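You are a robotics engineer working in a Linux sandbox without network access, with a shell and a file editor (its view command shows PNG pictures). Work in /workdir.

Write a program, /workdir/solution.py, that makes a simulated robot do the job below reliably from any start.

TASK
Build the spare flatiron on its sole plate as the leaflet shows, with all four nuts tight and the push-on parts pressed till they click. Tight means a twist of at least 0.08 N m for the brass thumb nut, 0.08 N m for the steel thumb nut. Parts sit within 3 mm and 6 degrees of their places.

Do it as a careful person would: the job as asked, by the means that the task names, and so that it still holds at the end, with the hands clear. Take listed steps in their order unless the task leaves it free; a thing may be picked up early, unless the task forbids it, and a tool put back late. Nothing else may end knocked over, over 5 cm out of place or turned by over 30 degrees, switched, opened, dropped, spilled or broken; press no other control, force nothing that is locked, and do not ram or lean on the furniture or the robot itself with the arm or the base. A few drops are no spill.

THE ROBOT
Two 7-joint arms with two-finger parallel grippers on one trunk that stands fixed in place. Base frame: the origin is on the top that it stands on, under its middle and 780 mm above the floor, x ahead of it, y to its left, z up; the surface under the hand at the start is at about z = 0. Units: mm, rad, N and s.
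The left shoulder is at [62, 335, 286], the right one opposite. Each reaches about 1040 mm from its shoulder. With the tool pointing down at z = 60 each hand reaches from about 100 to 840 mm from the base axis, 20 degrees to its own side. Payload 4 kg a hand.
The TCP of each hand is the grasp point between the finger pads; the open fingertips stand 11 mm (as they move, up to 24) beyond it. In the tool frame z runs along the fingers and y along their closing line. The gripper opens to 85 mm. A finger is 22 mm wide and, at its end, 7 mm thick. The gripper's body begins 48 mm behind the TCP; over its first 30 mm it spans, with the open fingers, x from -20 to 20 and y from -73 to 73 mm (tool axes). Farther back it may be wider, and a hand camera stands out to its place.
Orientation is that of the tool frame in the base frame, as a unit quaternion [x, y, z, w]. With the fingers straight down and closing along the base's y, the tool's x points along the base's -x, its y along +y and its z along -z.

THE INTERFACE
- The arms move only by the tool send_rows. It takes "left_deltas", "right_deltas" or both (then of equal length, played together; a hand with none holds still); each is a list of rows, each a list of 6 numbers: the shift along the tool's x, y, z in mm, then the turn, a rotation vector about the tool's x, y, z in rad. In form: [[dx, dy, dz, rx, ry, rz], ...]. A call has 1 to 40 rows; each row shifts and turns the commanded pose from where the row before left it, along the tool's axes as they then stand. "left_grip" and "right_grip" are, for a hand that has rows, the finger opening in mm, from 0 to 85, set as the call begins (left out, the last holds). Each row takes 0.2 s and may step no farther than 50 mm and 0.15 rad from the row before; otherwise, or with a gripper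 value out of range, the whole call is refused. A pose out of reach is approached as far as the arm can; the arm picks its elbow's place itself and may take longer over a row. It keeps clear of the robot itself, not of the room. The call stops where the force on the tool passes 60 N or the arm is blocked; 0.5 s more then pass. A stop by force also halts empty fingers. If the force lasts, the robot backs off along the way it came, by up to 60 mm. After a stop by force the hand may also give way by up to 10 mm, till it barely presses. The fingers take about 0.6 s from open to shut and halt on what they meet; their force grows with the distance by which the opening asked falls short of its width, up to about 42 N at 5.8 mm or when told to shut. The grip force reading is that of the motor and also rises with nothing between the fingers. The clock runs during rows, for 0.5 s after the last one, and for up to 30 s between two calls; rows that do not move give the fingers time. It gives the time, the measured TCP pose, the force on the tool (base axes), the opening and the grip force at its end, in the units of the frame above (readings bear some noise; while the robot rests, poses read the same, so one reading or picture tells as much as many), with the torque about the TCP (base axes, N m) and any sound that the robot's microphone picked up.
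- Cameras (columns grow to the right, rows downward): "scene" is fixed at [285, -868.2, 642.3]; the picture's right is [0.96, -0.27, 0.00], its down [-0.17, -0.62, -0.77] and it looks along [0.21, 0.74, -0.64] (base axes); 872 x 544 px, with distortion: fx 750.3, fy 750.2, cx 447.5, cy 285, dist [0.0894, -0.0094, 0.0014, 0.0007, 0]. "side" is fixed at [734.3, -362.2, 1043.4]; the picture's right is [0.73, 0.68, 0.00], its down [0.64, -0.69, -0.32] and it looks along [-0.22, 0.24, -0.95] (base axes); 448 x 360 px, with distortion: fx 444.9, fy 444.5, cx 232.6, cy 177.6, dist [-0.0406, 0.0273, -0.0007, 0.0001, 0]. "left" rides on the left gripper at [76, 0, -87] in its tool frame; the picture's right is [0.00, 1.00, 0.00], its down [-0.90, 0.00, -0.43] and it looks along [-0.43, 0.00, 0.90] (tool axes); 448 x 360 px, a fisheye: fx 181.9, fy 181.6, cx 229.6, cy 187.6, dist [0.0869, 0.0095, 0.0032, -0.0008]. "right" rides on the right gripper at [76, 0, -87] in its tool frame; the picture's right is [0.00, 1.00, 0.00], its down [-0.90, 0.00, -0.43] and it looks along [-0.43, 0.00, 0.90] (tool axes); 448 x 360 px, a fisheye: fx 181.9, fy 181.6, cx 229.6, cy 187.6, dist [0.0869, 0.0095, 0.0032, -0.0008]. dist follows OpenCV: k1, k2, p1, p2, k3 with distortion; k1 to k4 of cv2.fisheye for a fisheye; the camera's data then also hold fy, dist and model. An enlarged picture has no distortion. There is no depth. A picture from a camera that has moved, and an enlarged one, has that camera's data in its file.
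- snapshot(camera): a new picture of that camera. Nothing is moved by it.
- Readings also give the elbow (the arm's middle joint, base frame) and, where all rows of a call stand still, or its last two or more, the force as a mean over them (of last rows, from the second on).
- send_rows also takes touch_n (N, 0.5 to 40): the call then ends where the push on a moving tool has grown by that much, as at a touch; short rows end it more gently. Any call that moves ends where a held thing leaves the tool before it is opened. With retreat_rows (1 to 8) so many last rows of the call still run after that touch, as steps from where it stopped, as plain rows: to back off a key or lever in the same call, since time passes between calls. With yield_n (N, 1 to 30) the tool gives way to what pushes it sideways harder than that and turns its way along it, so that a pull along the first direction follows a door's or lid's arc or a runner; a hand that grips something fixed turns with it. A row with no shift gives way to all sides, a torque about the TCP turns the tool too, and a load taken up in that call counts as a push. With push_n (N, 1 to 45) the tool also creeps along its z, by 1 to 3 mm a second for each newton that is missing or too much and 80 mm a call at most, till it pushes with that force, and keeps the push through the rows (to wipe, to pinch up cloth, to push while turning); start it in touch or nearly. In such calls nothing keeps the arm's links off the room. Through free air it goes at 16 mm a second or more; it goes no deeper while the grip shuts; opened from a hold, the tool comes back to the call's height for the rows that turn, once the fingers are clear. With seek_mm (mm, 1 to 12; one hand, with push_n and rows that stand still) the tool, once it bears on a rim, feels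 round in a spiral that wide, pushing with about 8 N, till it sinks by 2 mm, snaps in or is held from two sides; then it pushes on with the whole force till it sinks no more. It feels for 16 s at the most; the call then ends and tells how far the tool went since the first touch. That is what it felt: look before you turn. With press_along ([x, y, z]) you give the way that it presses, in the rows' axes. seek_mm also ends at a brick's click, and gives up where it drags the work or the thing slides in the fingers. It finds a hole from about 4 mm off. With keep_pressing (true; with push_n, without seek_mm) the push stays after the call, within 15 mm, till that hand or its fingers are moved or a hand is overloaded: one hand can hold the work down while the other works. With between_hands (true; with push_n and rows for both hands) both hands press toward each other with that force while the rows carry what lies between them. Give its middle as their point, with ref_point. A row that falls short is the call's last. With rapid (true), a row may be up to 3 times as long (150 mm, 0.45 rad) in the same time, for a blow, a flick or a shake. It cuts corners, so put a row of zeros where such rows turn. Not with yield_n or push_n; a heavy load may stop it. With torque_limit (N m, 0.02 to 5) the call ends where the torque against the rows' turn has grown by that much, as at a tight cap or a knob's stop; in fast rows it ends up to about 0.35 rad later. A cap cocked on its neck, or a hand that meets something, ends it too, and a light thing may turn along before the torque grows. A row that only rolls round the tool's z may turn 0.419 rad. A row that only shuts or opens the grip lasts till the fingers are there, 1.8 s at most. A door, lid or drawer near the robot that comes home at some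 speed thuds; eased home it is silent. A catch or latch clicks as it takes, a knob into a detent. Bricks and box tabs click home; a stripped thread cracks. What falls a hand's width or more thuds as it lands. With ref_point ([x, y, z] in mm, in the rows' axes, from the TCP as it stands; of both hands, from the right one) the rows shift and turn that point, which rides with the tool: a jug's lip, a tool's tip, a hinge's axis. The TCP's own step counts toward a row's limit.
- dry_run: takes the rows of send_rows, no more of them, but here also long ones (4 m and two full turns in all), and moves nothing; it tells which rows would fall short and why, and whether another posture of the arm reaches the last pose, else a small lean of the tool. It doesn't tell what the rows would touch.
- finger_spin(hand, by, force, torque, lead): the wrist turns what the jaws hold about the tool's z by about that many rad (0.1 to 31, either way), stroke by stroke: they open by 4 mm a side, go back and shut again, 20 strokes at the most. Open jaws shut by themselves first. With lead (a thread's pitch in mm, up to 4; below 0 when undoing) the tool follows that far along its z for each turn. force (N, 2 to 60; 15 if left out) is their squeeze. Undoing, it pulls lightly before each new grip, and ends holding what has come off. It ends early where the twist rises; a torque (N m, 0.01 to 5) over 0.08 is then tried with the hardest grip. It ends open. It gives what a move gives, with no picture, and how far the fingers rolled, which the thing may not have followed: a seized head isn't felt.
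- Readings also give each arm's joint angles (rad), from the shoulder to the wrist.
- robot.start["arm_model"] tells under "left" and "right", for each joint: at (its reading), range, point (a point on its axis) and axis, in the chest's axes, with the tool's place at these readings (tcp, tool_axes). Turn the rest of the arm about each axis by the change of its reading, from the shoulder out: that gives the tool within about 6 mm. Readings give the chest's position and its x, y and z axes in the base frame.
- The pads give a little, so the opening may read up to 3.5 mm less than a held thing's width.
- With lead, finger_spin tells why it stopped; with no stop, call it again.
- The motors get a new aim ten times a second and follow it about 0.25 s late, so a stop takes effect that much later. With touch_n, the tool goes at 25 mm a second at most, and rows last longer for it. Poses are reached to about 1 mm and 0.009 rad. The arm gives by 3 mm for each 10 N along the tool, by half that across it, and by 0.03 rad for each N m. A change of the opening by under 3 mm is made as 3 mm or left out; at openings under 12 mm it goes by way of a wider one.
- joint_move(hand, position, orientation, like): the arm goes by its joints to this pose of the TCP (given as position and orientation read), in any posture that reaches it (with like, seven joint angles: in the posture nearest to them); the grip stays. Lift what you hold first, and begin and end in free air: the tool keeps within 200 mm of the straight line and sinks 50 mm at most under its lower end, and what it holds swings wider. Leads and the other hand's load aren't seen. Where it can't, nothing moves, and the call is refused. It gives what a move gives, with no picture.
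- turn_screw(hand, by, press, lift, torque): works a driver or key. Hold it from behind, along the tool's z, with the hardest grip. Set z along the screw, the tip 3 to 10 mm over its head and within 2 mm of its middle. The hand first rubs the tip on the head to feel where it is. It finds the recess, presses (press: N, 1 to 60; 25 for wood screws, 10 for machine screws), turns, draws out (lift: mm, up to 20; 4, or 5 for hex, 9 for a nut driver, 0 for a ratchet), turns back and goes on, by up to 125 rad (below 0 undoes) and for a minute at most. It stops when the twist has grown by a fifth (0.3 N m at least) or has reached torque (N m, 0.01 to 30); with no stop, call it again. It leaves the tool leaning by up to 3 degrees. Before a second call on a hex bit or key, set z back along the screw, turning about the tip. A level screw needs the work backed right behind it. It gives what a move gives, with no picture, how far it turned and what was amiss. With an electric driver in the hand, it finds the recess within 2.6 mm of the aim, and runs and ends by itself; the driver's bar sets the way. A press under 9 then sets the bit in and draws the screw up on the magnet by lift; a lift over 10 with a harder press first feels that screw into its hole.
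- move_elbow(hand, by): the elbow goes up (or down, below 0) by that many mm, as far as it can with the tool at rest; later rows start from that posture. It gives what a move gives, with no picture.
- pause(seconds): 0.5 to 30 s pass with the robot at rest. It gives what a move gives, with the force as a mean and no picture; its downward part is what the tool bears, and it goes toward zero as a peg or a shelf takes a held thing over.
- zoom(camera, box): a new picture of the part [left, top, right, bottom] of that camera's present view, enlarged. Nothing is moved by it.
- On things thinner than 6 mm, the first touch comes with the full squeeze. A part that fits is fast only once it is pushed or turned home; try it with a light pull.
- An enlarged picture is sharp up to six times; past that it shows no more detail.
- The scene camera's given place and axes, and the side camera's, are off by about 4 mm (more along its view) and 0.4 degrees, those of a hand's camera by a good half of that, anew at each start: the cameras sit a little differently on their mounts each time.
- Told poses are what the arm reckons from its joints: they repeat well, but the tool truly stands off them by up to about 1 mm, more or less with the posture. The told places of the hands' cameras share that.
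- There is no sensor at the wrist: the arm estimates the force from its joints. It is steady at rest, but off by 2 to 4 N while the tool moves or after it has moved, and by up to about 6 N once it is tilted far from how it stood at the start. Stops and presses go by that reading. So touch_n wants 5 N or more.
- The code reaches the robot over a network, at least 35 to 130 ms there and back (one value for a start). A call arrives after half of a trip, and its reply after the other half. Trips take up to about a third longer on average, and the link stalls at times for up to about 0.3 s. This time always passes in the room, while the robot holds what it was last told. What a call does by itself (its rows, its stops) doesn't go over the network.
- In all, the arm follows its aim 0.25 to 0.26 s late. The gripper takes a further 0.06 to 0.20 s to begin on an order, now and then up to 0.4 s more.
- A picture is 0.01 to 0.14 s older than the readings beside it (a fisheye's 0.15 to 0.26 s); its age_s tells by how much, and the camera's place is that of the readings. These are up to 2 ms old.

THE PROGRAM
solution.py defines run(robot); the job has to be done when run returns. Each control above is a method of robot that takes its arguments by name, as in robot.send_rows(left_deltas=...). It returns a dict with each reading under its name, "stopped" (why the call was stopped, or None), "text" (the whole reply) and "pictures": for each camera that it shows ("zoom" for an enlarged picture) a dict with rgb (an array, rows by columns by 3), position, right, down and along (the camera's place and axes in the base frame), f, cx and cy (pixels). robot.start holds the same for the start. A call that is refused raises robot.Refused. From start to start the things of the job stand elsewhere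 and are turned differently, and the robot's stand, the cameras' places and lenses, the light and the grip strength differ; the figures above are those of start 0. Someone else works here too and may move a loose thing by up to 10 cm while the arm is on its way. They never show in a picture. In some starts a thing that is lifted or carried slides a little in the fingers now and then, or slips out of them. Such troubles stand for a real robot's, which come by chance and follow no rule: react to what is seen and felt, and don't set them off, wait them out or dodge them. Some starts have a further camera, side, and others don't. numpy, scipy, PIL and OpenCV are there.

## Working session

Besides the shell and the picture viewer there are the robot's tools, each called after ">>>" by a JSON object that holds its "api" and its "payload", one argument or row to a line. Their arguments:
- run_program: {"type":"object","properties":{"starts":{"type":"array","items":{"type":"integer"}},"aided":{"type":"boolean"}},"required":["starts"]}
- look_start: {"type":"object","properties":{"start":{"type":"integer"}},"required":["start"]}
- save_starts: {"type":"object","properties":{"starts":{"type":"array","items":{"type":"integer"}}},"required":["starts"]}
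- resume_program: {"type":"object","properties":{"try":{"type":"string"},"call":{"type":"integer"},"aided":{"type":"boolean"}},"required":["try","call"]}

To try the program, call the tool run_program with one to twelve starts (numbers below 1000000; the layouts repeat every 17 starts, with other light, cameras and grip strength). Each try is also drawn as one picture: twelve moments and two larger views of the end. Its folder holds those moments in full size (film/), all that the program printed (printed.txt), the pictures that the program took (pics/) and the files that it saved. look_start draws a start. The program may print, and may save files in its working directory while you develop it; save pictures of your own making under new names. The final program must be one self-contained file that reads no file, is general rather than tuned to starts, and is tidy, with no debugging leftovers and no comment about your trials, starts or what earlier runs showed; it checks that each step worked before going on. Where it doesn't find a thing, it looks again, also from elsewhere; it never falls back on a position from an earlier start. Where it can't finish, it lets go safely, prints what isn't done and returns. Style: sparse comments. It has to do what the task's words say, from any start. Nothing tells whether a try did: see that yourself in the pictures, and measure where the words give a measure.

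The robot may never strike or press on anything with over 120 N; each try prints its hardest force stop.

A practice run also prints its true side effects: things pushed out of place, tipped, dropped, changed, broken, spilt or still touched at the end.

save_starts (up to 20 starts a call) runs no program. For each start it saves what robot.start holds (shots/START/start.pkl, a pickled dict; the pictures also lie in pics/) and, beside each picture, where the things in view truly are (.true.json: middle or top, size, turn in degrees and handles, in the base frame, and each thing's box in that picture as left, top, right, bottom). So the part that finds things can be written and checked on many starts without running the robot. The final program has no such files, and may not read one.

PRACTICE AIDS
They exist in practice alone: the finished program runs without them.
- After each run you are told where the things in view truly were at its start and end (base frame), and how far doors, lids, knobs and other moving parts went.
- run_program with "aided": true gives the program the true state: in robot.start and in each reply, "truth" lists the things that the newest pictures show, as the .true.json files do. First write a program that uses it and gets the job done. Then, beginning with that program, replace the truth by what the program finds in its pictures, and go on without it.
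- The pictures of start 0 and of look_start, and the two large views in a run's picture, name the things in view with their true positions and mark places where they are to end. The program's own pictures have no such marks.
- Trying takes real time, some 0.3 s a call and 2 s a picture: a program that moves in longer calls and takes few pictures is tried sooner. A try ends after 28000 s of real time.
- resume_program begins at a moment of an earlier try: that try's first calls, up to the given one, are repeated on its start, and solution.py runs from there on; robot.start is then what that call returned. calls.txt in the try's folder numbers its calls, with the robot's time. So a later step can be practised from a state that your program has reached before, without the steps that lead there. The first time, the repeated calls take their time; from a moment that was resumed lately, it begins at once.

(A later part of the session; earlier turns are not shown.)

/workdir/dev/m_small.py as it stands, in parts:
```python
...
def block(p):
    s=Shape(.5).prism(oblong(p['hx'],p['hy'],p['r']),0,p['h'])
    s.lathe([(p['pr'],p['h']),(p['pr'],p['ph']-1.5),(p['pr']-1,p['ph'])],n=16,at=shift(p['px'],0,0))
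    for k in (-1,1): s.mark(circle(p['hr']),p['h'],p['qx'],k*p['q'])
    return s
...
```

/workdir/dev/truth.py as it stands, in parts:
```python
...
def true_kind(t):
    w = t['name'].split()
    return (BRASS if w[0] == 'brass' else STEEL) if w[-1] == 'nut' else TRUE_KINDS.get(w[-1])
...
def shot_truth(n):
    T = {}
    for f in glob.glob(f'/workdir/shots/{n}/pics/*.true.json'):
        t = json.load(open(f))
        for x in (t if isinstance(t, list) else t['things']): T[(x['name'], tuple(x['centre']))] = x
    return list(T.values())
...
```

```bash
cd /workdir && cat dev/build.py dev/hooks.py dev/x1.py dev/v.py dev/lib.py dev/truth.py dev/t_plan.py; ls runs/017_start0 runs/017_start0/film | head -80
```

```text
"""build.py MAIN [state file]: solution.py = src + dev hooks + dev/MAIN.py ;  build.py final"""
import sys,glob,base64,re,os
src=''.join(open(f).read() for f in sorted(glob.glob('/workdir/src/[a-y]_*.py')))
if sys.argv[1]=='final':
    out=''.join(l for l in (src+open('/workdir/src/z_run.py').read()).splitlines(True) if not l.rstrip().endswith('#dev'))
else:
    out=src+'\n\n'+open('/workdir/dev/hooks.py').read()+open('/workdir/dev/truth.py').read()
    out+=open('/workdir/src/z_run.py' if sys.argv[1]=='dev' else f'/workdir/dev/{sys.argv[1]}.py').read()
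    if len(sys.argv)>2:
        out+=f"\nSTATE={base64.b64encode(open(sys.argv[2],'rb').read())!r}\nSTATE_CALL={int(sys.argv[3] if len(sys.argv)>3 else os.path.basename(sys.argv[2]).split('_')[1])}\n"
compile(out,'solution.py','exec'); open('/workdir/solution.py','w').write(out); print(len(out.splitlines()),'lines')
import pickle, time, json, glob, io, base64, traceback
np.set_printoptions(suppress=True, linewidth=220, precision=2)
DEV = dict(calls=0, t=0.0, t0=time.time(), views=0, log=open('log.txt', 'a'), truth={})
def say(*a):
    print(f"[{DEV['calls']} {DEV['t']:.0f}s]", *[np.round(x, 2) if isinstance(x, (np.ndarray, float, np.floating)) else x for x in a], file=DEV['log'], flush=True)
def trace(name, args, reply):
    DEV['calls'] += 1
    DEV['t'] = reply.get('time_s', DEV['t'])
    for t in reply.get('truth') or []: DEV['truth'].setdefault(t['name'], []).append((DEV['calls'], t['centre'], t['yaw'], t['tilt']))
    short = {k: (f'{len(v)} rows' if 'deltas' in k else v) for k, v in args.items()}
    known = ('left_', 'right_', 'chest', 'time_s', 'text', 'pictures', 'truth', 'stopped')
    extra = {k: v for k, v in reply.items() if not k.startswith(known) and 'joints allow' not in k and 'of its own' not in k}
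    side = args.get('hand') or args.get('camera') or ('left' if 'left_deltas' in args else 'right')
    with open('trace.txt', 'a') as f:
        print(DEV['calls'], f"{DEV['t']:.1f} real {time.time() - DEV['t0']:.0f} cpu {time.process_time():.0f}", name, short, '->', reply.get('stopped'),
              *[reply.get(f'{side}_{k}') for k in ('position', 'contact_force', 'width', 'joint angles', 'elbow')], extra, file=f)
    if name in ('finger_spin',) or 'push_n' in args or reply.get('stopped') or 'sound' in reply['text'] or any(w in reply['text'] for w in ('click', 'leant', 'out of reach', 'heard', 'thud')):
        say('   reply', name, short, '|', (reply.get('stopped') or '')[:90], '|', ' ; '.join(l for l in reply['text'].split('\n') if not l.startswith(known) and 'joints allow' not in l))
class Keep(pickle.Pickler):
    def persistent_id(self, o):
        return self.table.get(id(o))
def dev_table(robot):
    g, t = globals(), {'robot': robot}
    for n, o in list(g.items()):
        if isinstance(o, type) and o.__module__ == Kind.__module__: t[n] = o
        if isinstance(o, Kind):
            t[n] = o; t[n + '.shape'] = o.shape
            for i, h in enumerate(o.holds): t[f'{n}.{i}'] = h
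    return t
def dump(o, robot=None):
    b = io.BytesIO(); p = Keep(b); p.table = {id(v): k for k, v in dev_table(robot).items() if v is not None}; p.dump(o)
    return b.getvalue()
def load(f, robot=None):
    t = dev_table(robot); u = pickle.Unpickler(f); u.persistent_load = lambda k: t[k]
    return u.load()
def show(tag, views, bodies, screens=()):
    names = {id(o): n for n, o in globals().items() if isinstance(o, Kind)}
    shapes = {id(o.shape): n for n, o in globals().items() if isinstance(o, Kind)}
    def scr(L): return [(shapes.get(id(s), 'fingers'), T, m) for s, T, m in L]
    rec = dict(tag=tag, call=DEV['calls'], bodies=[(names[id(b.kind)], T) for b, T in bodies if id(b.kind) in names], screens=scr(screens), views=[
        dict(png=cv2.imencode('.png', v.rgb)[1], f=v.f, fy=v.fy, cx=v.cx, cy=v.cy, dist=v.dist, model='fisheye' if v.fisheye else '', camera=v.camera, tool=getattr(v, 'tool', None),
             width=getattr(v, 'width', 85), side=getattr(v, 'side', ''), screens=scr(v.screens)) for v in views])
    with open('views.pkl', 'ab') as f: pickle.dump(rec, f)
    say(f"   views #{DEV['views']} {tag}"); DEV['views'] += 1
def checkpoint(tag, builder):
    now, builder.rig.now = builder.rig.now, {k: v for k, v in builder.rig.now.items() if k != 'pictures'}
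    open(f"state_{DEV['calls']:04d}_{tag.replace(' ', '_')}.pkl", 'wb').write(dump(builder, builder.rig.robot))
    builder.rig.now = now
    say('=====', tag, f"real {time.time() - DEV['t0']:.0f} cpu {time.process_time():.0f}")
def resumed(robot):
    if not globals().get('STATE'): return None
    b = load(io.BytesIO(base64.b64decode(STATE)), robot); DEV['calls'] = STATE_CALL
    b.rig.now = {**b.rig.now, **robot.start}
    for arm in b.rig.arms: arm.follow()
    return b
def twist_test(B, arm, width):
    if DEV.get('twisted') == width: return
    DEV['twisted'] = width
    arm.move(grip=width + 8, still=3); arm.roll(arm.aim, -0.9, 0.3, width + 8); arm.grip(0)
    for sign in (1,):
        out = []
        for k in range(14 if sign > 0 else 2):
            arm.move(arm.aim @ pose(turn(Z, 0.06)), still=0)
            out.append((arm.reading('wrist_torque')[2], arm.width))
        say('twist', sign, np.array(out).T)
def run(robot):
    B = resumed(robot)
    if B is None:
        rig = Rig(robot)
        B = true_world(rig, robot.start['truth'])
        for arm in rig.arms: arm.calibrate()
    for name in list(LEAFLET):
        if name in B.built or not [b for b in B.world.bodies if b.kind is LEAFLET[name].kind and b not in B.fixed]: continue
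        checkpoint(name, B)
        try: B.build(name)
        except Exception:
            say(traceback.format_exc()); print(traceback.format_exc()[-300:]); break
    checkpoint('end', B)
"""v.py RUN cols scale "records" [n]: draws logged views with the fitted outlines -> pics/s.png (n: no outlines)"""
exec(open('/workdir/dev/lib.py').read())
def records(run):
    out=[]
    with open(glob.glob(f'/workdir/runs/{run}*/views.pkl')[0],'rb') as f:
        while True:
            try: out.append(pickle.load(f))
            except EOFError: return out
def thaw(r):
    def scr(L,w=85): return [(finger_screen(round(w)) if n=='fingers' else globals()[n].shape,T,m) for n,T,m in L]
    vs=[]
    for d in r['views']:
        v=View(dict(d,rgb=cv2.imdecode(d['png'],1)),d['camera'],scr(d['screens'],d['width'])); v.tool,v.width,v.side=d['tool'],d['width'],d['side']; vs.append(v)
    return vs,[(globals()[n],T) for n,T in r['bodies']],scr([s for s in r['screens'] if s[0]!='fingers'])
def draw(v,bodies,screens=(),label='',most=260,colour=(0,255,0)):
    im=v.rgb[...,::-1].copy()
    for k,T in bodies:
        for u in v.project(visible_edges(k.shape,T,v,[s for s in screens if s[0] is not k.shape or not np.allclose(s[1],T,atol=3)],most)[0]): cv2.circle(im,tuple(np.round(u*16).astype(int)),12,colour,-1,cv2.LINE_AA,4)
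    cv2.putText(im,label,(3,16),0,0.55,(255,255,0),1); return im
if __name__=='__main__' and sys.argv[0].endswith('/v.py'):
    R=records(sys.argv[1]); ims=[]
    sel=sys.argv[4]
    for i in (eval(sel) if sel[0] in '[r' and sel[1] not in 'ie' else [i for i,r in enumerate(R) if sel in r['tag']]):
        vs,b,s=thaw(R[i]); ims+=[draw(v,b if len(sys.argv)<6 else [],s,f"{i} {R[i]['tag']}") for v in vs]
    sheet(ims,'/workdir/pics/s.png',int(sys.argv[2]),float(sys.argv[3])); print(len(ims))
import sys,pickle,glob,time,json
import numpy as np
def say(*a): print(*[np.round(x,2) if isinstance(x,(np.ndarray,float,np.floating)) else x for x in a])
def trace(*a): pass
def show(*a,**k): pass
for f in sorted(glob.glob('/workdir/src/[a-y]_*.py')): exec(compile(open(f).read(),f,'exec'))
sys.path.insert(0,'/workdir/dev')
from sheet import sheet
np.set_printoptions(suppress=True,linewidth=200,precision=2)
class Fake:
    Refused=KeyError
    def __init__(s,n): s.start=pickle.load(open(f'/workdir/shots/{n}/start.pkl','rb'))
TRUE_KINDS = {'element': ELEMENT, 'plate': PLATE, 'spacer': SPACER, 'thermostat': THERMOSTAT, 'block': BLOCK, 'cover': COVER,
              'deck': DECK, 'spindle': SPINDLE, 'fuse': FUSE, 'knob': KNOB, 'handle': HANDLE, 'bulb': BULB}
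def true_kind(t):
    w = t['name'].split()
    return (BRASS if w[0] == 'brass' else STEEL) if w[-1] == 'nut' else TRUE_KINDS.get(w[-1])
def true_poses(t):
    k = true_kind(t)
    out = []
    for sign in ((1, -1) if t['tilt'] > 3 else (1,)):
        R = turn(Z, rad(t['yaw'])) @ turn(X, sign * rad(t['tilt']))
        out.append(pose(R, np.array(t['centre']) - R @ k.middle))
    return k, out
def shot_truth(n):
    T = {}
    for f in glob.glob(f'/workdir/shots/{n}/pics/*.true.json'):
        t = json.load(open(f))
        for x in (t if isinstance(t, list) else t['things']): T[(x['name'], tuple(x['centre']))] = x
    return list(T.values())
def true_world(rig, things):
    el = [t for t in things if 'element' in t['name']][0]
    o = np.array(el['centre']) - [244, -152, 18]; o[2] = 0
    I = pose(turn(Z, rad(45)), np.array([477, -25, 16]) + o)
    world = World(rig.arms, I @ shift(0, -27.5, -7), (375, 162.5))
    sole, jig = Body(SOLE, I), Body(JIG, I)
    world.bodies = [sole, jig]
    for t in things:
        k, Ts = true_poses(t)
        if 3 < t['tilt'] < 60:
            p = carry(inv(world.board.pose), t['centre']); a = int(np.argmax(np.abs(p[:2]) - world.half))
            out = world.board.pose[:3, a] * np.sign(p[a]); R = turn(np.cross(Z, out), rad(t['tilt'])) @ turn(Z, rad(t['yaw']))
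            Ts = [pose(R, np.array(t['centre']) - R @ k.middle)]
        b = Body(k, Ts[-1]); b.guesses = Ts; world.bodies.append(b)
    if things and [t for t in things if t['centre'] == [749, -26, 22]]:
        R = swing(Z, turn(Z, rad(-2.2)) @ [8.9, 26, 0]); world.bodies.append(Body(CAP, pose(R, (790.1, 144.9, 18.5))))
        R = swing(Z, [34.4, -12, 0]); world.bodies.append(Body(SLEEVE, pose(R, (791.5, 98.6, 17))))
        h = [b for b in world.bodies if b.kind is HANDLE][0]; h.pose = h.guesses[0]
    B = Builder(rig, world, sole); B.fixed.append(jig)
    return B
exec(open('/workdir/dev/lib.py').read()); exec(open('/workdir/dev/truth.py').read())
for n in map(int,sys.argv[1:]):
    rig=Rig(Fake(n)); B=true_world(rig,shot_truth(n)); print('layout',n)
    for name,step in LEAFLET.items():
        bs=[b for b in B.world.bodies if b.kind is step.kind and b not in B.fixed]
        if not bs: continue
        body=bs[0]; line=f'  {name:16s}'
        for k in range(4):
            t=time.time(); g,direct=B.plan(step,body); dt=time.time()-t
            if g is None: line+=' NO GRASP'; break
            G=g.goal@g.inner
            line+=f" | {'seat' if direct else 'move'} {g.arm.side[0]} w{g.hold.width:.0f} m{g.merit:.1f} tilt {np.degrees(angle(g.pose[:3,2],-Z)):.0f}->{np.degrees(angle(G[:3,2],-Z)):.0f} x@{np.degrees(heading(G[:3,0]))-45:.0f} z@{np.degrees(heading(G[:3,2]))-45:.0f} sink {g.sink:.1f} {dt:.1f}s"
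            B.active=g.arm; g.arm.aim=G
            if direct: break
            body.pose=resting(body.kind,g.goal[:3,:3],np.r_[carry(g.goal,body.kind.middle)[:2],9])
        body.pose=B.seat_of(step); B.built[name]=body; B.fixed.append(body)
        print(line)
runs/017_start0:
calls.txt
film
film.png
log.txt
pics
printed.txt
solution.py
state_0326_thermostat.pkl
state_0346_on_thermostat.pkl
state_0346_spindle.pkl
state_0402_block.pkl
state_0402_on_spindle.pkl
state_0442_fuse.pkl
state_0442_on_block.pkl
state_0482_cover.pkl
state_0482_on_fuse.pkl
state_0511_deck.pkl
state_0511_on_cover.pkl
state_0537_front_steel_nut.pkl
state_0537_on_deck.pkl
state_0560_on_front_steel_nut.pkl
state_0641_rear_steel_nut.pkl
state_0661_on_rear_steel_nut.pkl
state_0716_knob.pkl
state_0752_handle.pkl
state_0752_on_knob.pkl
state_0780_end.pkl
trace.txt
views.pkl

runs/017_start0/film:
00_209s.png
01_248s.png
02_292s.png
03_352s.png
04_418s.png
05_491s.png
06_609s.png
07_714s.png
08_841s.png
09_985s.png
10_1157s.png
11_1311s.png
```

```bash
cd /workdir
tail -40 runs/017_start0/log.txt | cut -c1-260; python3 dev/v.py 017 4 0.8 handle
```

```text
[731 1240s] held [ 0.1   0.06 -0.32] [-0.05 -0.93  0.  ] 0.75 35.6
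[731 1240s] held [ 0.68  0.05 -1.09] [-0.02 -0.31 -0.64] 0.79 35.6
[731 1240s]    views #40 held knob
[732 1241s] over [-0.1   0.47  9.83] [-0.4 -0.2  0.2]
[733 1243s]    reply send_rows {'right_deltas': '4 rows', 'touch_n': 6} | stopped in row 4 (right hand): the force on the tool changed by as much as was asked; the  | 
[733 1243s] touch [ 0.24 -0.66  0.23] [-0.2 -0.2  1.4]
[734 1244s] press 8 [ 0.3 -0.4  4.4] [-0.3  -0.22 -2.64] [-0.5  0.2 -0.2] 35.6 False
[735 1246s] press 16 [-0.5 -0.7  9.5] [-0.7  -0.58 -6.47] [-0.4  0.3 -0.4] 35.6 False
[736 1248s] press 24 [-2.3 -2.2 21.8] [ -1.66  -1.32 -14.44] [ 0.6  1.3 -1.1] 35.6 False
[743 1256s]    reply send_rows {'right_deltas': '5 rows', 'touch_n': 6} | stopped in row 4 (right hand): the force on the tool changed by as much as was asked; the  | 
[743 1256s] top [-0.64  0.2   0.59]
[744 1257s] press 12 [-0.5  1.6  6.6] [-0.45 -0.33 -3.96] [ 0.4  0.4 -0.3] 0.0 False
[745 1259s] press 22 [-0.7  0.9 14.8] [-1.08 -0.55 -9.04] [ 1.2  0.9 -0.8] 0.0 False
[746 1261s] press 32 [-1.9  0.  25.8] [ -2.07  -1.11 -17.04] [ 1.8  1.3 -1.2] 0.0 False
[747 1264s]    reply send_rows {'right_deltas': '8 rows'} |  | heard: snap
[747 1264s] press 42 [-3.6 -2.  37.3] [ -3.2   -1.77 -25.04] [ 1.9  1.5 -2.2] 0.0 False
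[748 1266s] press 50 [-4.4 -2.4 48.4] [ -4.42  -2.58 -32.03] [ 2.   1.5 -2.2] 0.0 False
[752 1271s] seated [ 0.17 -0.14 -1.01] [1.31 1.08 0.31] 0.73
[752 1271s]    views #41 seated knob
[752 1271s] ===== on knob real 2364 cpu 16
[752 1271s] ===== handle real 2364 cpu 16
[759 1276s] measure handle [-0.16 -0.17 -0.79] [-0.15 -0.14 -0.15] [0.51 0.17]
[759 1276s]    views #42 pick handle
[759 1276s] plan handle False right tool [ 0.49 -0.4  -0.78] inner [56.   11.25 23.83] goal [ 0.    0.63  0.78  0.    0.78 -0.63]
[762 1281s] grip 26.9 42.1 [-0.5  0.9  0. ] [-0.46  0.57  0.59]
[766 1287s] held [-1.09 -0.09 -0.15] [-0.01 -0.51  0.01] 0.64 26.9
[766 1287s] held [-1.2  -0.09 -0.09] [-0.02 -0.59  0.01] 0.64 26.9
[766 1287s]    views #43 held handle
[767 1289s]    reply send_rows {'right_deltas': '6 rows', 'touch_n': 6} | stopped in row 6 (right hand): the force on the tool changed by as much as was asked; the  | 
[780 1311s] measure handle [-0.56 -0.87  0.17] [-0.2  -0.16  0.52] [0.1]
[780 1311s]    views #44 pick handle
[780 1311s] Traceback (most recent call last):
  File "solution.py", line 1539, in run
    try: B.build(name)
         ~~~~~~~^^^^^^
  File "solution.py", line 1410, in build
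    raise Trouble('not there')
<run_path>.Trouble: not there

[780 1311s] ===== end real 2435 cpu 18
10
```

View /workdir/runs/017_start0/film.png

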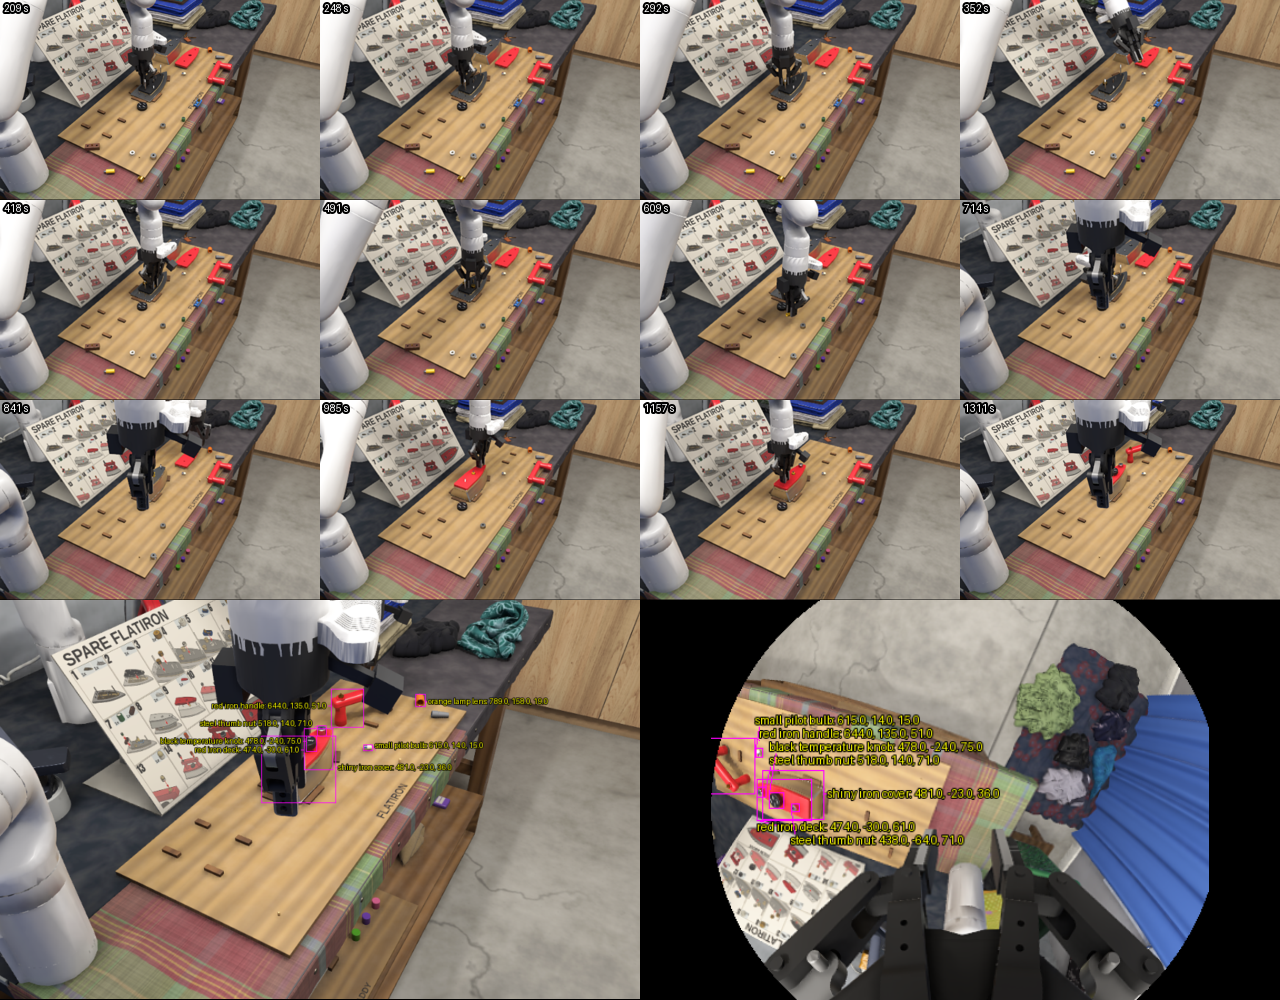

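View /workdir/pics/s.png

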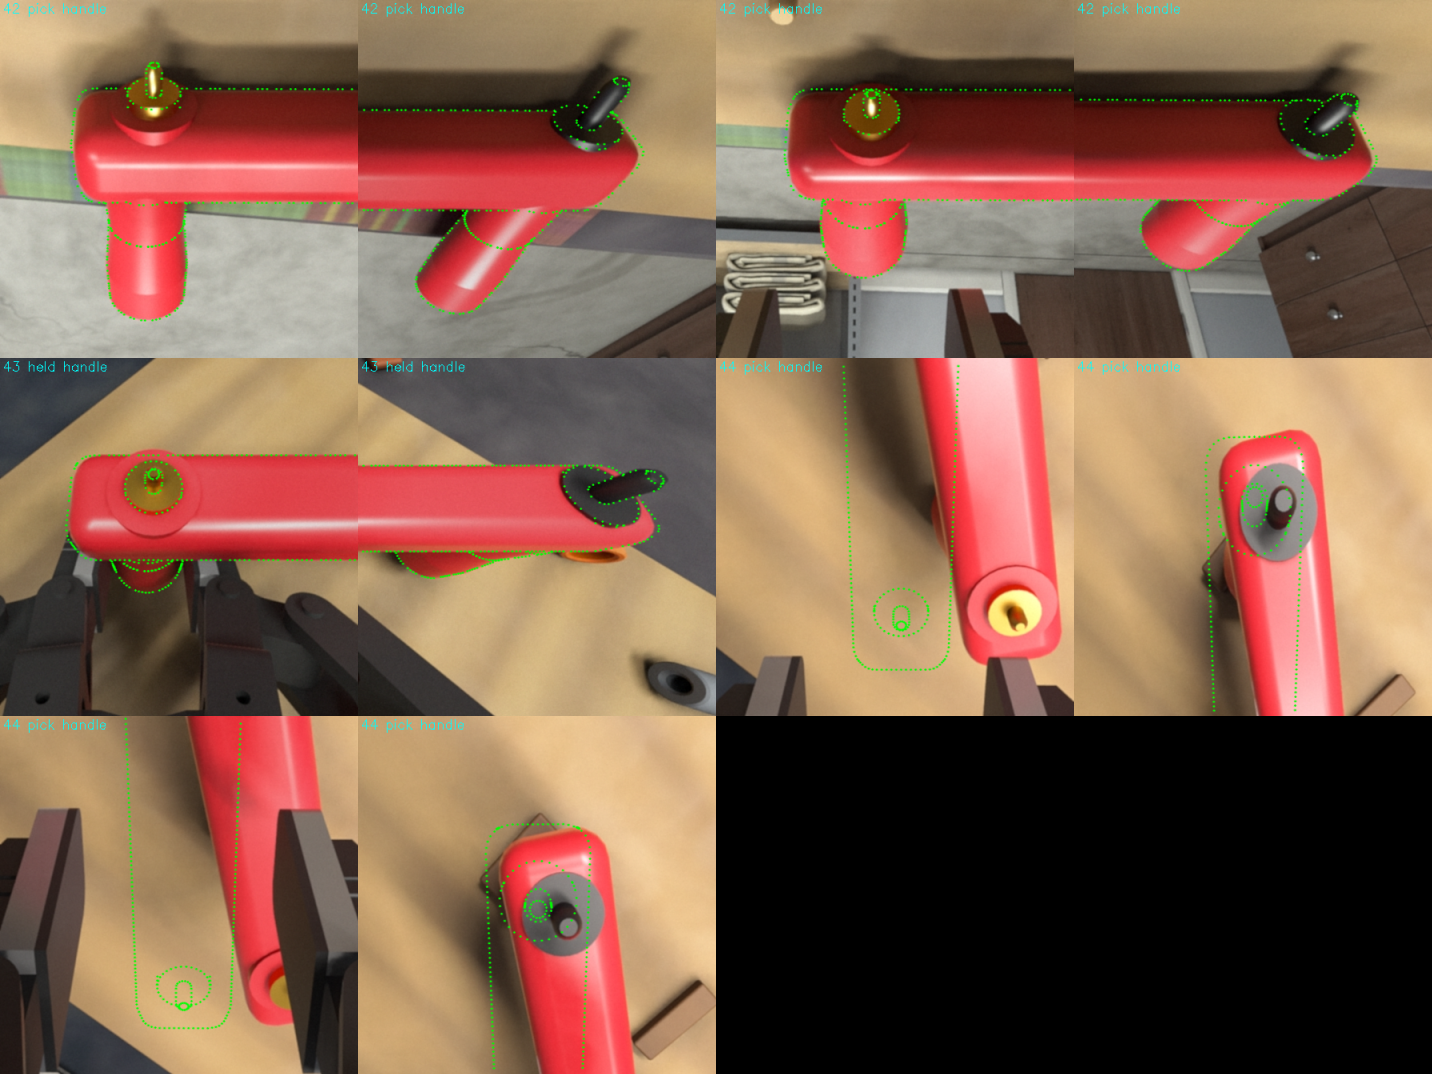

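```bash
cd /workdir && python3 - <<'E'
exec(open('dev/lib.py').read()); exec(open('dev/truth.py').read())
for t in shot_truth(10): print(t['name'],t['centre'],t.get('size'),t['yaw'],t['tilt'], true_kind(t).size)
E
cat dev/ortho.py dev/para.py dev/show.py dev/base.py; grep -n "spindle\|fuse" -A0 runs/017_start0/log.txt | head -30
```

```text
beige heating element [244.0, -152.0, 18.0] [133.0, 56.0, 4.0] 45.0 0 [133.  56.   4.]
black pressure plate [304.0, -212.0, 20.0] [133.0, 56.0, 7.0] 45.0 0 [133.  56.   7.]
white ceramic spacer [487.0, -312.0, 4.0] [14.0, 14.0, 8.0] 171.0 0 [14.2 14.2  8. ]
blue thermostat [420.0, -319.0, 18.0] [38.0, 18.0, 18.0] 48.0 0 [38. 18. 18.]
brown terminal block [351.0, -407.0, 19.0] [16.0, 42.0, 19.0] -85.0 0 [15.8 42.  19. ]
shiny iron cover [618.0, 200.0, 29.0] [197.0, 86.0, 40.0] 45.0 0 [197.  86.  40.]
red iron deck [677.0, 125.0, 21.0] [168.0, 58.0, 9.0] 45.0 0 [167.5  57.9   9. ]
brass thumb nut [473.0, -275.0, 14.0] [16.0, 16.0, 10.0] 52.0 0 [16.2 16.2 10. ]
brass thumb nut [416.0, -158.0, 14.0] [16.0, 16.0, 10.0] -134.0 0 [16.2 16.2 10. ]
yellow spindle [302.0, -388.0, 9.0] [12.0, 12.0, 30.0] -122.0 121 [12. 12. 30.]
green thermal fuse [468.0, -178.0, 16.0] [12.0, 12.0, 14.0] -116.0 0 [12. 12. 14.]
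steel thumb nut [571.0, -136.0, 15.0] [17.0, 17.0, 12.0] 135.0 0 [17.2 17.2 12. ]
steel thumb nut [550.0, -251.0, 6.0] [17.0, 17.0, 12.0] 20.0 0 [17.2 17.2 12. ]
black temperature knob [372.0, -123.0, 15.0] [36.0, 36.0, 12.0] -58.0 0 [35.8 35.8 12. ]
red iron handle [742.0, 71.0, 47.0] [148.0, 27.0, 76.0] 45.0 0 [148.6  26.4  75.5]
small pilot bulb [642.0, -130.0, 15.0] [12.0, 12.0, 17.0] -172.0 90 [12.   12.   16.72]
import sys,pickle
sys.path.insert(0,'/workdir/src'); sys.path.insert(0,'/workdir/dev')
from a_geom import *
np.set_printoptions(suppress=True,linewidth=200,precision=2)
def campose(p): return pose(np.array([p['right'],p['down'],p['along']]).T,p['position'])
def ortho(p,F,xr,yr,res,C=None,grid=10):
    C=campose(p) if C is None else C
    xs=np.arange(xr[0],xr[1],res);ys=np.arange(yr[1],yr[0],-res)
    G=np.stack([*np.meshgrid(xs,ys),np.zeros((len(ys),len(xs)))],-1)
    q=carry(inv(C)@F,G); u=(p['cx']+p['f']*q[...,0]/q[...,2]).astype('f4');v=(p['cy']+p['f']*q[...,1]/q[...,2]).astype('f4')
    im=cv2.remap(p['rgb'][...,::-1].copy(),u,v,cv2.INTER_CUBIC)
    if grid:
      for x in range(int(np.ceil(xr[0]/grid))*grid,int(xr[1]),grid):
        for y in range(int(np.ceil(yr[0]/grid))*grid,int(yr[1]),grid):
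            c=(int(round((x-xr[0])/res)),int(round((yr[1]-y)/res))); cv2.circle(im,c,2 if x%50==0 and y==0 else 1,(255,255,0),-1)
        cv2.putText(im,str(x),(int((x-xr[0])/res)-8,12),0,0.35,(255,255,0),1)
    return im
import sys,pickle
import numpy as np
for f in ('a_geom','c_view'): exec(open(f'/workdir/src/{f}.py').read())
sys.path.insert(0,'/workdir/dev')
from sheet import sheet
np.set_printoptions(suppress=True,linewidth=200,precision=2)
def campose(p): return pose(np.array([p['right'],p['down'],p['along']]).T,p['position'])
a_=np.arctan2(.4307,.9025)
MOUNT=pose(np.array([[0,1,0],[-np.cos(a_),0,-np.sin(a_)],[-np.sin(a_),0,np.cos(a_)]]).T,[75.7,0,-86.8])
def draw(view,items,scale=1):
    im=cv2.resize(view.rgb[...,::-1],None,fx=scale,fy=scale,interpolation=cv2.INTER_CUBIC)
    for shape,T in items:
        P,_,_=visible_edges(shape,T,view,most=2000)
        for u in (view.project(P)+.5)*scale-.5 if len(P) else []:
            cv2.circle(im,(int(u[0]*16),int(u[1]*16)),8,(0,255,0),-1,cv2.LINE_AA,4)
    return im
def solve(params,free,scene,reaches=(3,2,1.5,1,.7,.5,.4,.4),prior={},verbose=True):
    """scene(params) -> list of (view, camera pose, shape, T)"""
    p=dict(params); p0=dict(params)
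    for reach in reaches:
        S=scene(p); obs=[]
        for v,C,sh,T in S:
            v.camera=C
            P,t,k=visible_edges(sh,T,v)
            if len(P)<3: obs.append(None); continue
            m,o,w=v.feel(P,t,reach)
            Ci=inv(C)
            obs.append((k,m@C[:3,:3],carry(Ci,P),o,w*np.maximum(0,1-(o/reach/1.2)**2)**2))
        J=[]
        for n in free:
            q=dict(p); q[n]+=1e-4; col=[]
            for (v,C,sh,T),ob in zip(scene(q),obs):
                if ob is None: continue
                try: d=np.sum((carry(inv(C)@T,sh.edges[ob[0],:3])-ob[2])*ob[1],1)/1e-4
                except IndexError: d=np.zeros(len(ob[0]))
                d[np.abs(d)>500]=0
                col.append(d)
            J.append(np.concatenate(col))
        J=np.array(J).T; o=np.concatenate([x[3] for x in obs if x]); w0=np.concatenate([x[4] for x in obs if x])
        lam=np.array([(.3/prior.get(n,5))**2*10 for n in free]); dev=np.array([p[n]-p0[n] for n in free]); d=np.zeros(len(free))
        for it in range(4):
            w=w0/(1+((o-J@d)/(reach/3))**2)
            H=J.T@(J*w[:,None])+np.diag(lam)
            d=np.linalg.solve(H,J.T@(w*o)-lam*dev)
        for n,x in zip(free,d): p[n]+=x
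    sd=np.sqrt(np.diag(np.linalg.inv(H)))*.3
    if verbose: print(' '.join(f'{n}={p[n]:.2f}({s:.2f})' for n,s in zip(free,sd)),'| rms',np.sqrt(np.sum(w0*o*o)/w0.sum()).round(3),'support',w0.mean().round(2))
    return p
def P6(p,k): return pose(turn(rad(np.array([p.get(k+n,0) for n in('a','b','c')]))),[p.get(k+n,0) for n in 'xyz'])
def six(k): return [k+n for n in 'xyzabc']
from functools import lru_cache
def tipz(w): return 11+np.sqrt(57.27**2-(w/2-5.78)**2)-np.sqrt(57.27**2-36.72**2)
@lru_cache(200)
def pads(w):
    hx,r,th,ln=10.92,4.7,6.55,37.5
    a=np.linspace(0,np.pi/2,5)
    out=np.vstack([[[-hx,-ln],[hx,-ln]],np.c_[hx-r+r*np.cos(a),-r+r*np.sin(a)],np.c_[-hx+r-r*np.sin(a),-r+r*np.cos(a)]])
    s=Shape(.7); R=np.array([[1,0,0],[0,0,-1],[0,1,0]])
    s.prism(out,-th-w/2-.15,-w/2-.15,at=pose(R,[0,0,tipz(w)])).prism(out,w/2+.15,th+w/2+.15,at=pose(R,[0,0,tipz(w)]))
    e=s.edges; z=e[:,2]-tipz(w)
    s.edges=e[~((abs(e[:,1])>w/2+th)&(z<-7))&(z>-30)]
    return s
@lru_cache(200)
def mask(w):
    s=Shape(50)
    for k in (-1,1):
        s.prism(oblong(11,7,.1,1)+[0,k*(w/2+7)],tipz(w)-38,tipz(w)); s.prism(oblong(20,16,.1,1)+[0,k*(w/2+17)],-80,tipz(w)-37)
    return s
def mount(p,k): return pose(P6(p,k)[:3,:3]@MOUNT[:3,:3],MOUNT[:3,3]+P6(p,k)[:3,3])
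def calib(L,h,sig=.6):
    V=[(View(l['pic'],None),round(l['width']/5)*5) for l in L if l['tag']=='finger' and l['h']==h]
    p={n:0 for n in six('')}
    sc=lambda p:[(v,mount(p,''),pads(w),np.eye(4)) for v,w in V]
    p=solve(p,list('xyz'),sc,(4,3,2.5,2,1.5),verbose=False)
    p=solve(p,six(''),sc,(1,.7,.5,.4,.3),dict(x=9,y=9,z=9,a=sig,b=sig,c=sig))
    return p
def load(run):
    L=pickle.load(open(f'/workdir/runs/{run}/log.pkl','rb'))
    for l in L:
        l['v']=View(l['pic'],campose(l['pic']))
        if l['h']!='scene':
            l['tool']=campose(l['pic'])@inv(MOUNT); l['v'].screens=[(mask(round(l['width'])),l['tool'],1.5)]
    return L
import pickle,cv2,sys,numpy as np
sys.path.insert(0,'/workdir/dev')
from sheet import sheet
def show(L,idx,cols,scale,out='/workdir/pics/s.png'):
    def lab(i):
        im=L[i]['pic']['rgb'][...,::-1].copy(); cv2.putText(im,f"{i} f{L[i]['pic']['f']:.0f}",(3,16),0,0.6,(255,255,0),1); return im
    sheet([lab(i) for i in idx],out,cols,scale)
if __name__=='__main__':
    L=pickle.load(open(sys.argv[1],'rb'))
    show(L,eval(sys.argv[4]),int(sys.argv[2]),float(sys.argv[3]))
import numpy as np, cv2, time, pickle
from scipy.spatial.transform import Rotation as Rot

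def pose(R, p):
    T = np.eye(4); T[:3,:3] = R; T[:3,3] = p
    return T
def rv(v): return Rot.from_rotvec(v).as_matrix()
def down(yaw):
    c, s = np.cos(yaw), np.sin(yaw)
    return np.array([[c, s, 0], [s, -c, 0], [0, 0, -1.]])
class B:
    def __init__(s, robot):
        s.robot = robot; s.r = robot.start; s.log = []
    def T(s, h):
        return pose(Rot.from_quat(s.r[h+'_orientation']).as_matrix(), s.r[h+'_position'])
    def call(s, name, **k):
        t = time.time()
        r = getattr(s.robot, name)(**k)
        if 'left_position' in r: s.r = r
        s.dt = time.time() - t
        return r
    def rows(s, A, Bt, step=40, ang=0.14):
        w = Rot.from_matrix(A[:3,:3].T @ Bt[:3,:3]).as_rotvec()
        d = Bt[:3,3] - A[:3,3]
        n = max(1, int(np.ceil(max(np.linalg.norm(d)/step, np.linalg.norm(w)/ang))))
        return [list((A[:3,:3] @ rv(w*i/n)).T @ d / n) + list(w/n) for i in range(n)]
    def go(s, h, T, step=40, grip=None, **k):
        rows = s.rows(s.T(h), T, step)
        if grip is not None: k[h+'_grip'] = grip
        r = s.call('send_rows', **{h+'_deltas': [[float(x) for x in q] for q in rows]}, **k)
        E = np.linalg.inv(T) @ s.T(h)
        if r['stopped'] or [k for k in r if 'reach' in k]: print('go', h, len(rows), 'err', (s.T(h)[:3,3]-T[:3,3]).round(2), Rot.from_matrix(E[:3,:3]).as_rotvec().round(4), 'F', r[h+'_contact_force'], 'w', r[h+'_width'], 'q', r[h+'_joint angles'], 't', r['time_s'], 'real', round(s.dt,2), r['stopped'], [k for k in r if 'reach' in k])
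        return r
    def zoom(s, h, box):
        r = s.call('zoom', camera=h, box=box)
        p = r['pictures']['zoom']
        print('zoom', box, p['rgb'].shape, p['f'], p['cx'], p['cy'], p['along'], 'real', round(s.dt,2), [t['name'] for t in r.get('truth', [])])
        s.log.append(dict(h=h, T=s.T(h), pic=p, truth=r.get('truth'), width=s.r[h+'_width']))
        return p
    def cam(s, h):
        p = s.robot.start['pictures'][h]
        T0 = pose(Rot.from_quat(s.robot.start[h+'_orientation']).as_matrix(), s.robot.start[h+'_position'])
        C0 = pose(np.array([p['right'], p['down'], p['along']]).T, p['position'])
        return s.T(h) @ np.linalg.inv(T0) @ C0
    def look(s, h, P, half, tag=None):
        p = s.robot.start['pictures'][h]; C = s.cam(h)
        q = C[:3,:3].T @ (np.array(P, float) - C[:3,3]); d = np.linalg.norm(q)
        th = np.arctan2(np.hypot(q[0], q[1]), q[2]); k = p['dist']
        rd = th*(1+k[0]*th**2+k[1]*th**4+k[2]*th**6+k[3]*th**8)/max(np.hypot(q[0], q[1]),1e-9)
        u, v = p['cx']+p['f']*rd*q[0], p['cy']+p['fy']*rd*q[1]
        r = max(half/d*p['f'], 16)
        box = [int(max(0,u-r)), int(max(0,v-r)), int(min(448,u+r)), int(min(360,v+r))]
        try: r = s.call('zoom', camera=h, box=box)
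        except s.robot.Refused as e:
            print('refused', box, e); return
        s.log.append(dict(h=h, T=s.T(h), pic=r['pictures']['zoom'], tag=tag, box=box, width=s.r[h+'_width'], q=s.r[h+'_joint angles']))
    def save(s, name='log.pkl'):
        pickle.dump(s.log, open(name, 'wb'))
17:[346 580s] ===== spindle real 797 cpu 2
18:[352 600s] measure spindle [ 0.12  0.55 -0.74] [ 0.06  0.3  -0.06] [0.28 0.6 ]
19:[352 600s]    views #4 pick spindle
20:[352 600s] plan spindle False right tool [-0.2   0.04 -0.98] inner [  0.   -22.03  15.25] goal [-0.2  -0.96  0.21 -0.04 -0.2  -0.98]
--
24:[359 615s]    views #5 held spindle
25:[368 625s] measure spindle [ 2.33 -0.59 -0.33] [ 0.11 -0.03  0.08] [0.72]
26:[368 625s]    views #6 pick spindle
27:[368 625s] plan spindle True right tool [ 0.04  0.2  -0.98] inner [ -0.01 -21.42  18.35] goal [-0.1   0.18  0.98 -0.49  0.85 -0.21]
--
30:[377 641s]    views #7 pins spindle
--
33:[379 642s]    views #8 held spindle
--
49:[402 681s]    views #9 seated spindle
50:[402 681s] ===== on spindle real 990 cpu 4
--
77:[442 739s] ===== fuse real 1120 cpu 5
78:[451 758s] measure fuse [ 0.35  0.76 -0.39] [ 0.2  -0.07  0.03] [0.79]
79:[451 758s]    views #14 pick fuse
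80:[451 758s] plan fuse True right tool [ 0.  0. -1.] inner [ 0.    0.   26.32] goal [ 0.97  0.25 -0.   -0.    0.   -1.  ]
--
83:[459 770s]    views #15 pins fuse
--
86:[461 772s]    views #16 held fuse
--
102:[482 801s]    views #17 seated fuse
103:[482 801s] ===== on fuse real 1267 cpu 7
```

```bash
cd /workdir && sed -n 1,110p runs/017_start0/log.txt | cut -c1-170 | grep -v "views #\|held \[" ; python3 dev/v.py 017 5 0.62 "[4,8,9,13,17,39,41]"
```

```text
[326 0s] ===== thermostat real 750 cpu 1
[331 560s] measure thermostat [-0.37 -0.19  0.21] [-0.3  -0.12 -0.15] [0.88]
[331 560s] plan thermostat True right tool [ 0. -0. -1.] inner [ 7.   -0.   25.23] goal [-0.71 -0.71  0.   -0.    0.   -1.  ]
[334 564s] grip 17.9 41.8 [0.6 0.  1.2] [-0.25 -0.09 -0.46]
[339 573s] pins [-0.27  0.22 -0.57] [ 0.    0.   -0.14] 0.75
[342 576s] over [-0.35 -0.38  9.04] [-0.1  1.1 -1.7]
[343 577s]    reply send_rows {'right_deltas': '4 rows', 'touch_n': 6} | stopped in row 4 (right hand): the force on the tool changed by as much as was asked; the  | 
[343 577s] touch [-0.22  0.55  0.45] [ 1.3 -0.2  0.6]
[346 580s] seated [0.06 0.73 1.46] [-0.53  0.97  0.25] 0.55
[346 580s] ===== on thermostat real 797 cpu 2
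[346 580s] ===== spindle real 797 cpu 2
[352 600s] measure spindle [ 0.12  0.55 -0.74] [ 0.06  0.3  -0.06] [0.28 0.6 ]
[352 600s] plan spindle False right tool [-0.2   0.04 -0.98] inner [  0.   -22.03  15.25] goal [-0.2  -0.96  0.21 -0.04 -0.2  -0.98]
[355 604s] grip 11.5 41.4 [ 1.6 -0.1  1.1] [0.43 0.22 0.08]
[368 625s] measure spindle [ 2.33 -0.59 -0.33] [ 0.11 -0.03  0.08] [0.72]
[368 625s] plan spindle True right tool [ 0.04  0.2  -0.98] inner [ -0.01 -21.42  18.35] goal [-0.1   0.18  0.98 -0.49  0.85 -0.21]
[371 629s] grip 11.5 41.3 [1.2 1.1 1.1] [0.19 0.2  0.36]
[377 641s] pins [ 1.22  0.45 -0.07] [-0.  0. -0.] 0.69
[380 644s] over [0.05 0.03 9.96] [ 3.2 -2.3  1.8]
[381 645s]    reply send_rows {'right_deltas': '4 rows', 'touch_n': 6} | stopped in row 4 (right hand): the force on the tool changed by as much as was asked; the  | 
[381 645s] touch [-0.31 -0.15 -0.29] [ 2.9 -1.8  2.3]
[382 646s] press 8 [-0.4 -0.9  5.1] [-0.31 -0.21 -2.64] [ 0.   0.  -0.2] 11.5 False
[383 648s] press 16 [ 0.   0.2 10.4] [-0.77 -0.59 -6.24] [ 0.2 -0.5 -0.5] 11.5 False
[384 650s]    reply send_rows {'right_deltas': '8 rows'} |  | heard: snap
[384 650s] press 24 [ 0.  -0.3 21.2] [ -1.64  -1.15 -13.72] [-0.2 -0.5 -1.9] 11.5 False
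[393 666s]    reply send_rows {'right_deltas': '5 rows', 'touch_n': 6} | stopped in row 5 (right hand): the force on the tool changed by as much as was asked; the  | 
[393 666s] top [ 0.64 -0.25 -0.08]
[394 668s] press 12 [-0.2 -0.4  5.9] [-0.45 -0.33 -3.96] [ 0.4  0.5 -0.3] 0.0 False
[395 669s] press 22 [-0.8 -0.8 13.7] [-1.07 -0.81 -9.27] [ 0.6  0.9 -0.4] 0.0 False
[396 671s] press 32 [-1.1 -1.5 24.6] [ -2.07  -1.57 -17.27] [ 0.9  1.3 -0.6] 0.0 False
[397 674s] press 42 [-2.5 -2.2 38.2] [ -3.11  -2.41 -25.27] [ 1.9  1.8 -0.3] 0.0 False
[398 676s] press 50 [-2.7 -2.  47.7] [ -4.14  -3.21 -31.76] [ 3.1  3.5 -0.4] 0.0 False
[402 681s] seated [-0.88 -0.51 -1.1 ] [-0.32  0.09 -0.06] 0.87
[402 681s] ===== on spindle real 990 cpu 4
[402 681s] ===== block real 990 cpu 4
[411 696s] measure terminal block [-0.45 -0.14 -0.84] [ 0.9   0.22 -0.19] [0.7]
[411 696s] plan block True left tool [-0.  0. -1.] inner [-2.    0.   24.76] goal [-0.71 -0.71  0.   -0.    0.   -1.  ]
[414 700s] grip 42.0 41.9 [-1.5 -0.6  0.3] [-0.6  -0.43 -0.38]
[419 706s] pins [-0.88  0.15  0.28] [ 0.    0.   -0.47] 0.74
[422 709s] over [ 0.16  0.34 12.61] [-0.8 -0.7  0.8]
[423 711s]    reply send_rows {'left_deltas': '5 rows', 'touch_n': 6} | stopped in row 5 (left hand): the force on the tool changed by as much as was asked; the c | 
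[423 711s] touch [ 0.26  0.24 -0.19] [-0.2 -0.3  2. ]
[424 712s] press 8 [-0.6  0.6  3.4] [-0.24  0.28 -2.64] [ 0.2 -0.2  0. ] 42.0 False
[425 714s] press 16 [-1.3  2.3 11.7] [-0.7   0.79 -6.8 ] [ 0.2 -0.3 -0.1] 42.0 False
[426 716s] press 24 [-1.8  3.6 23. ] [ -1.48   1.77 -13.56] [ 0.3 -0.4 -0.2] 42.0 False
[433 724s]    reply send_rows {'left_deltas': '5 rows', 'touch_n': 6} | stopped in row 5 (left hand): the force on the tool changed by as much as was asked; the c | 
[433 724s] top [ 0.22 -0.41  0.38]
[434 726s] press 12 [ 0.2 -0.4  5.9] [-0.37  0.42 -3.96] [-0.4  0.  -0.2] 0.0 False
[435 728s] press 22 [-1.7  2.  14.6] [-0.84  0.92 -9.27] [-0.4  0.  -0.4] 0.0 False
[436 730s] press 32 [-3.3  3.4 25.5] [ -1.78   2.   -17.27] [-0.5 -0.2 -0.5] 0.0 False
[437 732s] press 42 [-4.4  5.3 38.4] [ -2.92   3.25 -25.27] [-0.6 -0.5 -0.7] 0.0 False
[438 734s] press 50 [-5.   6.6 49.3] [ -4.04   4.55 -31.65] [-0.6 -0.6 -0.7] 0.0 False
[442 739s] seated [ 0.56 -0.51 -0.43] [-0.24 -0.32 -0.01] 0.86
[442 739s] ===== on block real 1120 cpu 5
[442 739s] ===== fuse real 1120 cpu 5
[451 758s] measure fuse [ 0.35  0.76 -0.39] [ 0.2  -0.07  0.03] [0.79]
[451 758s] plan fuse True right tool [ 0.  0. -1.] inner [ 0.    0.   26.32] goal [ 0.97  0.25 -0.   -0.    0.   -1.  ]
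[454 762s] grip 12.0 41.8 [0.3 0.  1. ] [ 0.42 -0.41  0.33]
[459 770s] pins [-1.35 -0.52  0.56] [0. 0. 0.] 0.81
[462 773s] over [-0.09  0.22  9.89] [0.5 0.9 0.4]
[463 774s]    reply send_rows {'right_deltas': '4 rows', 'touch_n': 6} | stopped in row 4 (right hand): the force on the tool changed by as much as was asked; the  | 
[463 774s] touch [-0.44  0.31  4.99] [ 0.5  0.2 -0.2]
[464 775s] press 8 [0.4 0.1 3.5] [-0.3  -0.21 -2.64] [ 0.3 -0.7 -1.2] 12.0 False
[465 777s] press 16 [-1.2 -0.6 11.8] [-0.73 -0.53 -6.76] [ 0.4 -0.7 -1.4] 12.0 False
[466 779s]    reply send_rows {'right_deltas': '6 rows'} |  | heard: snap
[466 779s] press 24 [-0.4  0.  16.6] [ -1.51  -1.04 -12.31] [ 0.4 -0.4 -5.2] 12.0 False
[473 787s]    reply send_rows {'right_deltas': '5 rows', 'touch_n': 6} | stopped in row 5 (right hand): the force on the tool changed by as much as was asked; the  | 
[473 787s] top [0.21 0.01 0.37]
[474 789s] press 12 [-0.9  0.4  7.1] [-0.46 -0.31 -3.96] [ 0.1  0.  -0.1] 0.0 False
[475 791s] press 22 [-1.5 -1.2 15.3] [-1.13 -0.66 -8.88] [ 0.3  0.3 -0.3] 0.0 False
[476 793s] press 32 [-3.3 -2.5 31.3] [ -2.23  -1.44 -16.88] [ 0.6  0.7 -0.4] 0.0 False
[477 795s] press 42 [-3.9 -3.3 41.4] [ -3.28  -2.19 -22.51] [ 0.8  0.9 -0.5] 0.0 False
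[478 796s] press 50 [-4.5 -4.1 51.2] [ -4.27  -2.95 -27.08] [ 0.9  1.1 -0.6] 0.0 False
[482 801s] seated [ 0.27 -0.29 -1.19] [-0.14  0.64  0.12] 0.84
[482 801s] ===== on fuse real 1267 cpu 7
[482 801s] ===== cover real 1267 cpu 7
[492 817s] measure cover [-0.16  0.5  -1.06] [-0.01  0.63 -0.07] [0.63]
[492 817s] plan cover True left tool [-0. -0. -1.] inner [-23.    0.   51.4] goal [-0.71 -0.7   0.   -0.    0.   -1.  ]
[495 821s] grip 58.0 41.1 [-1.2 -0.9  0.9] [-0.03  0.28  0.34]
[502 827s] pins [ 1.6   0.52 -0.35] [0.   0.   0.42] 0.87
9
```

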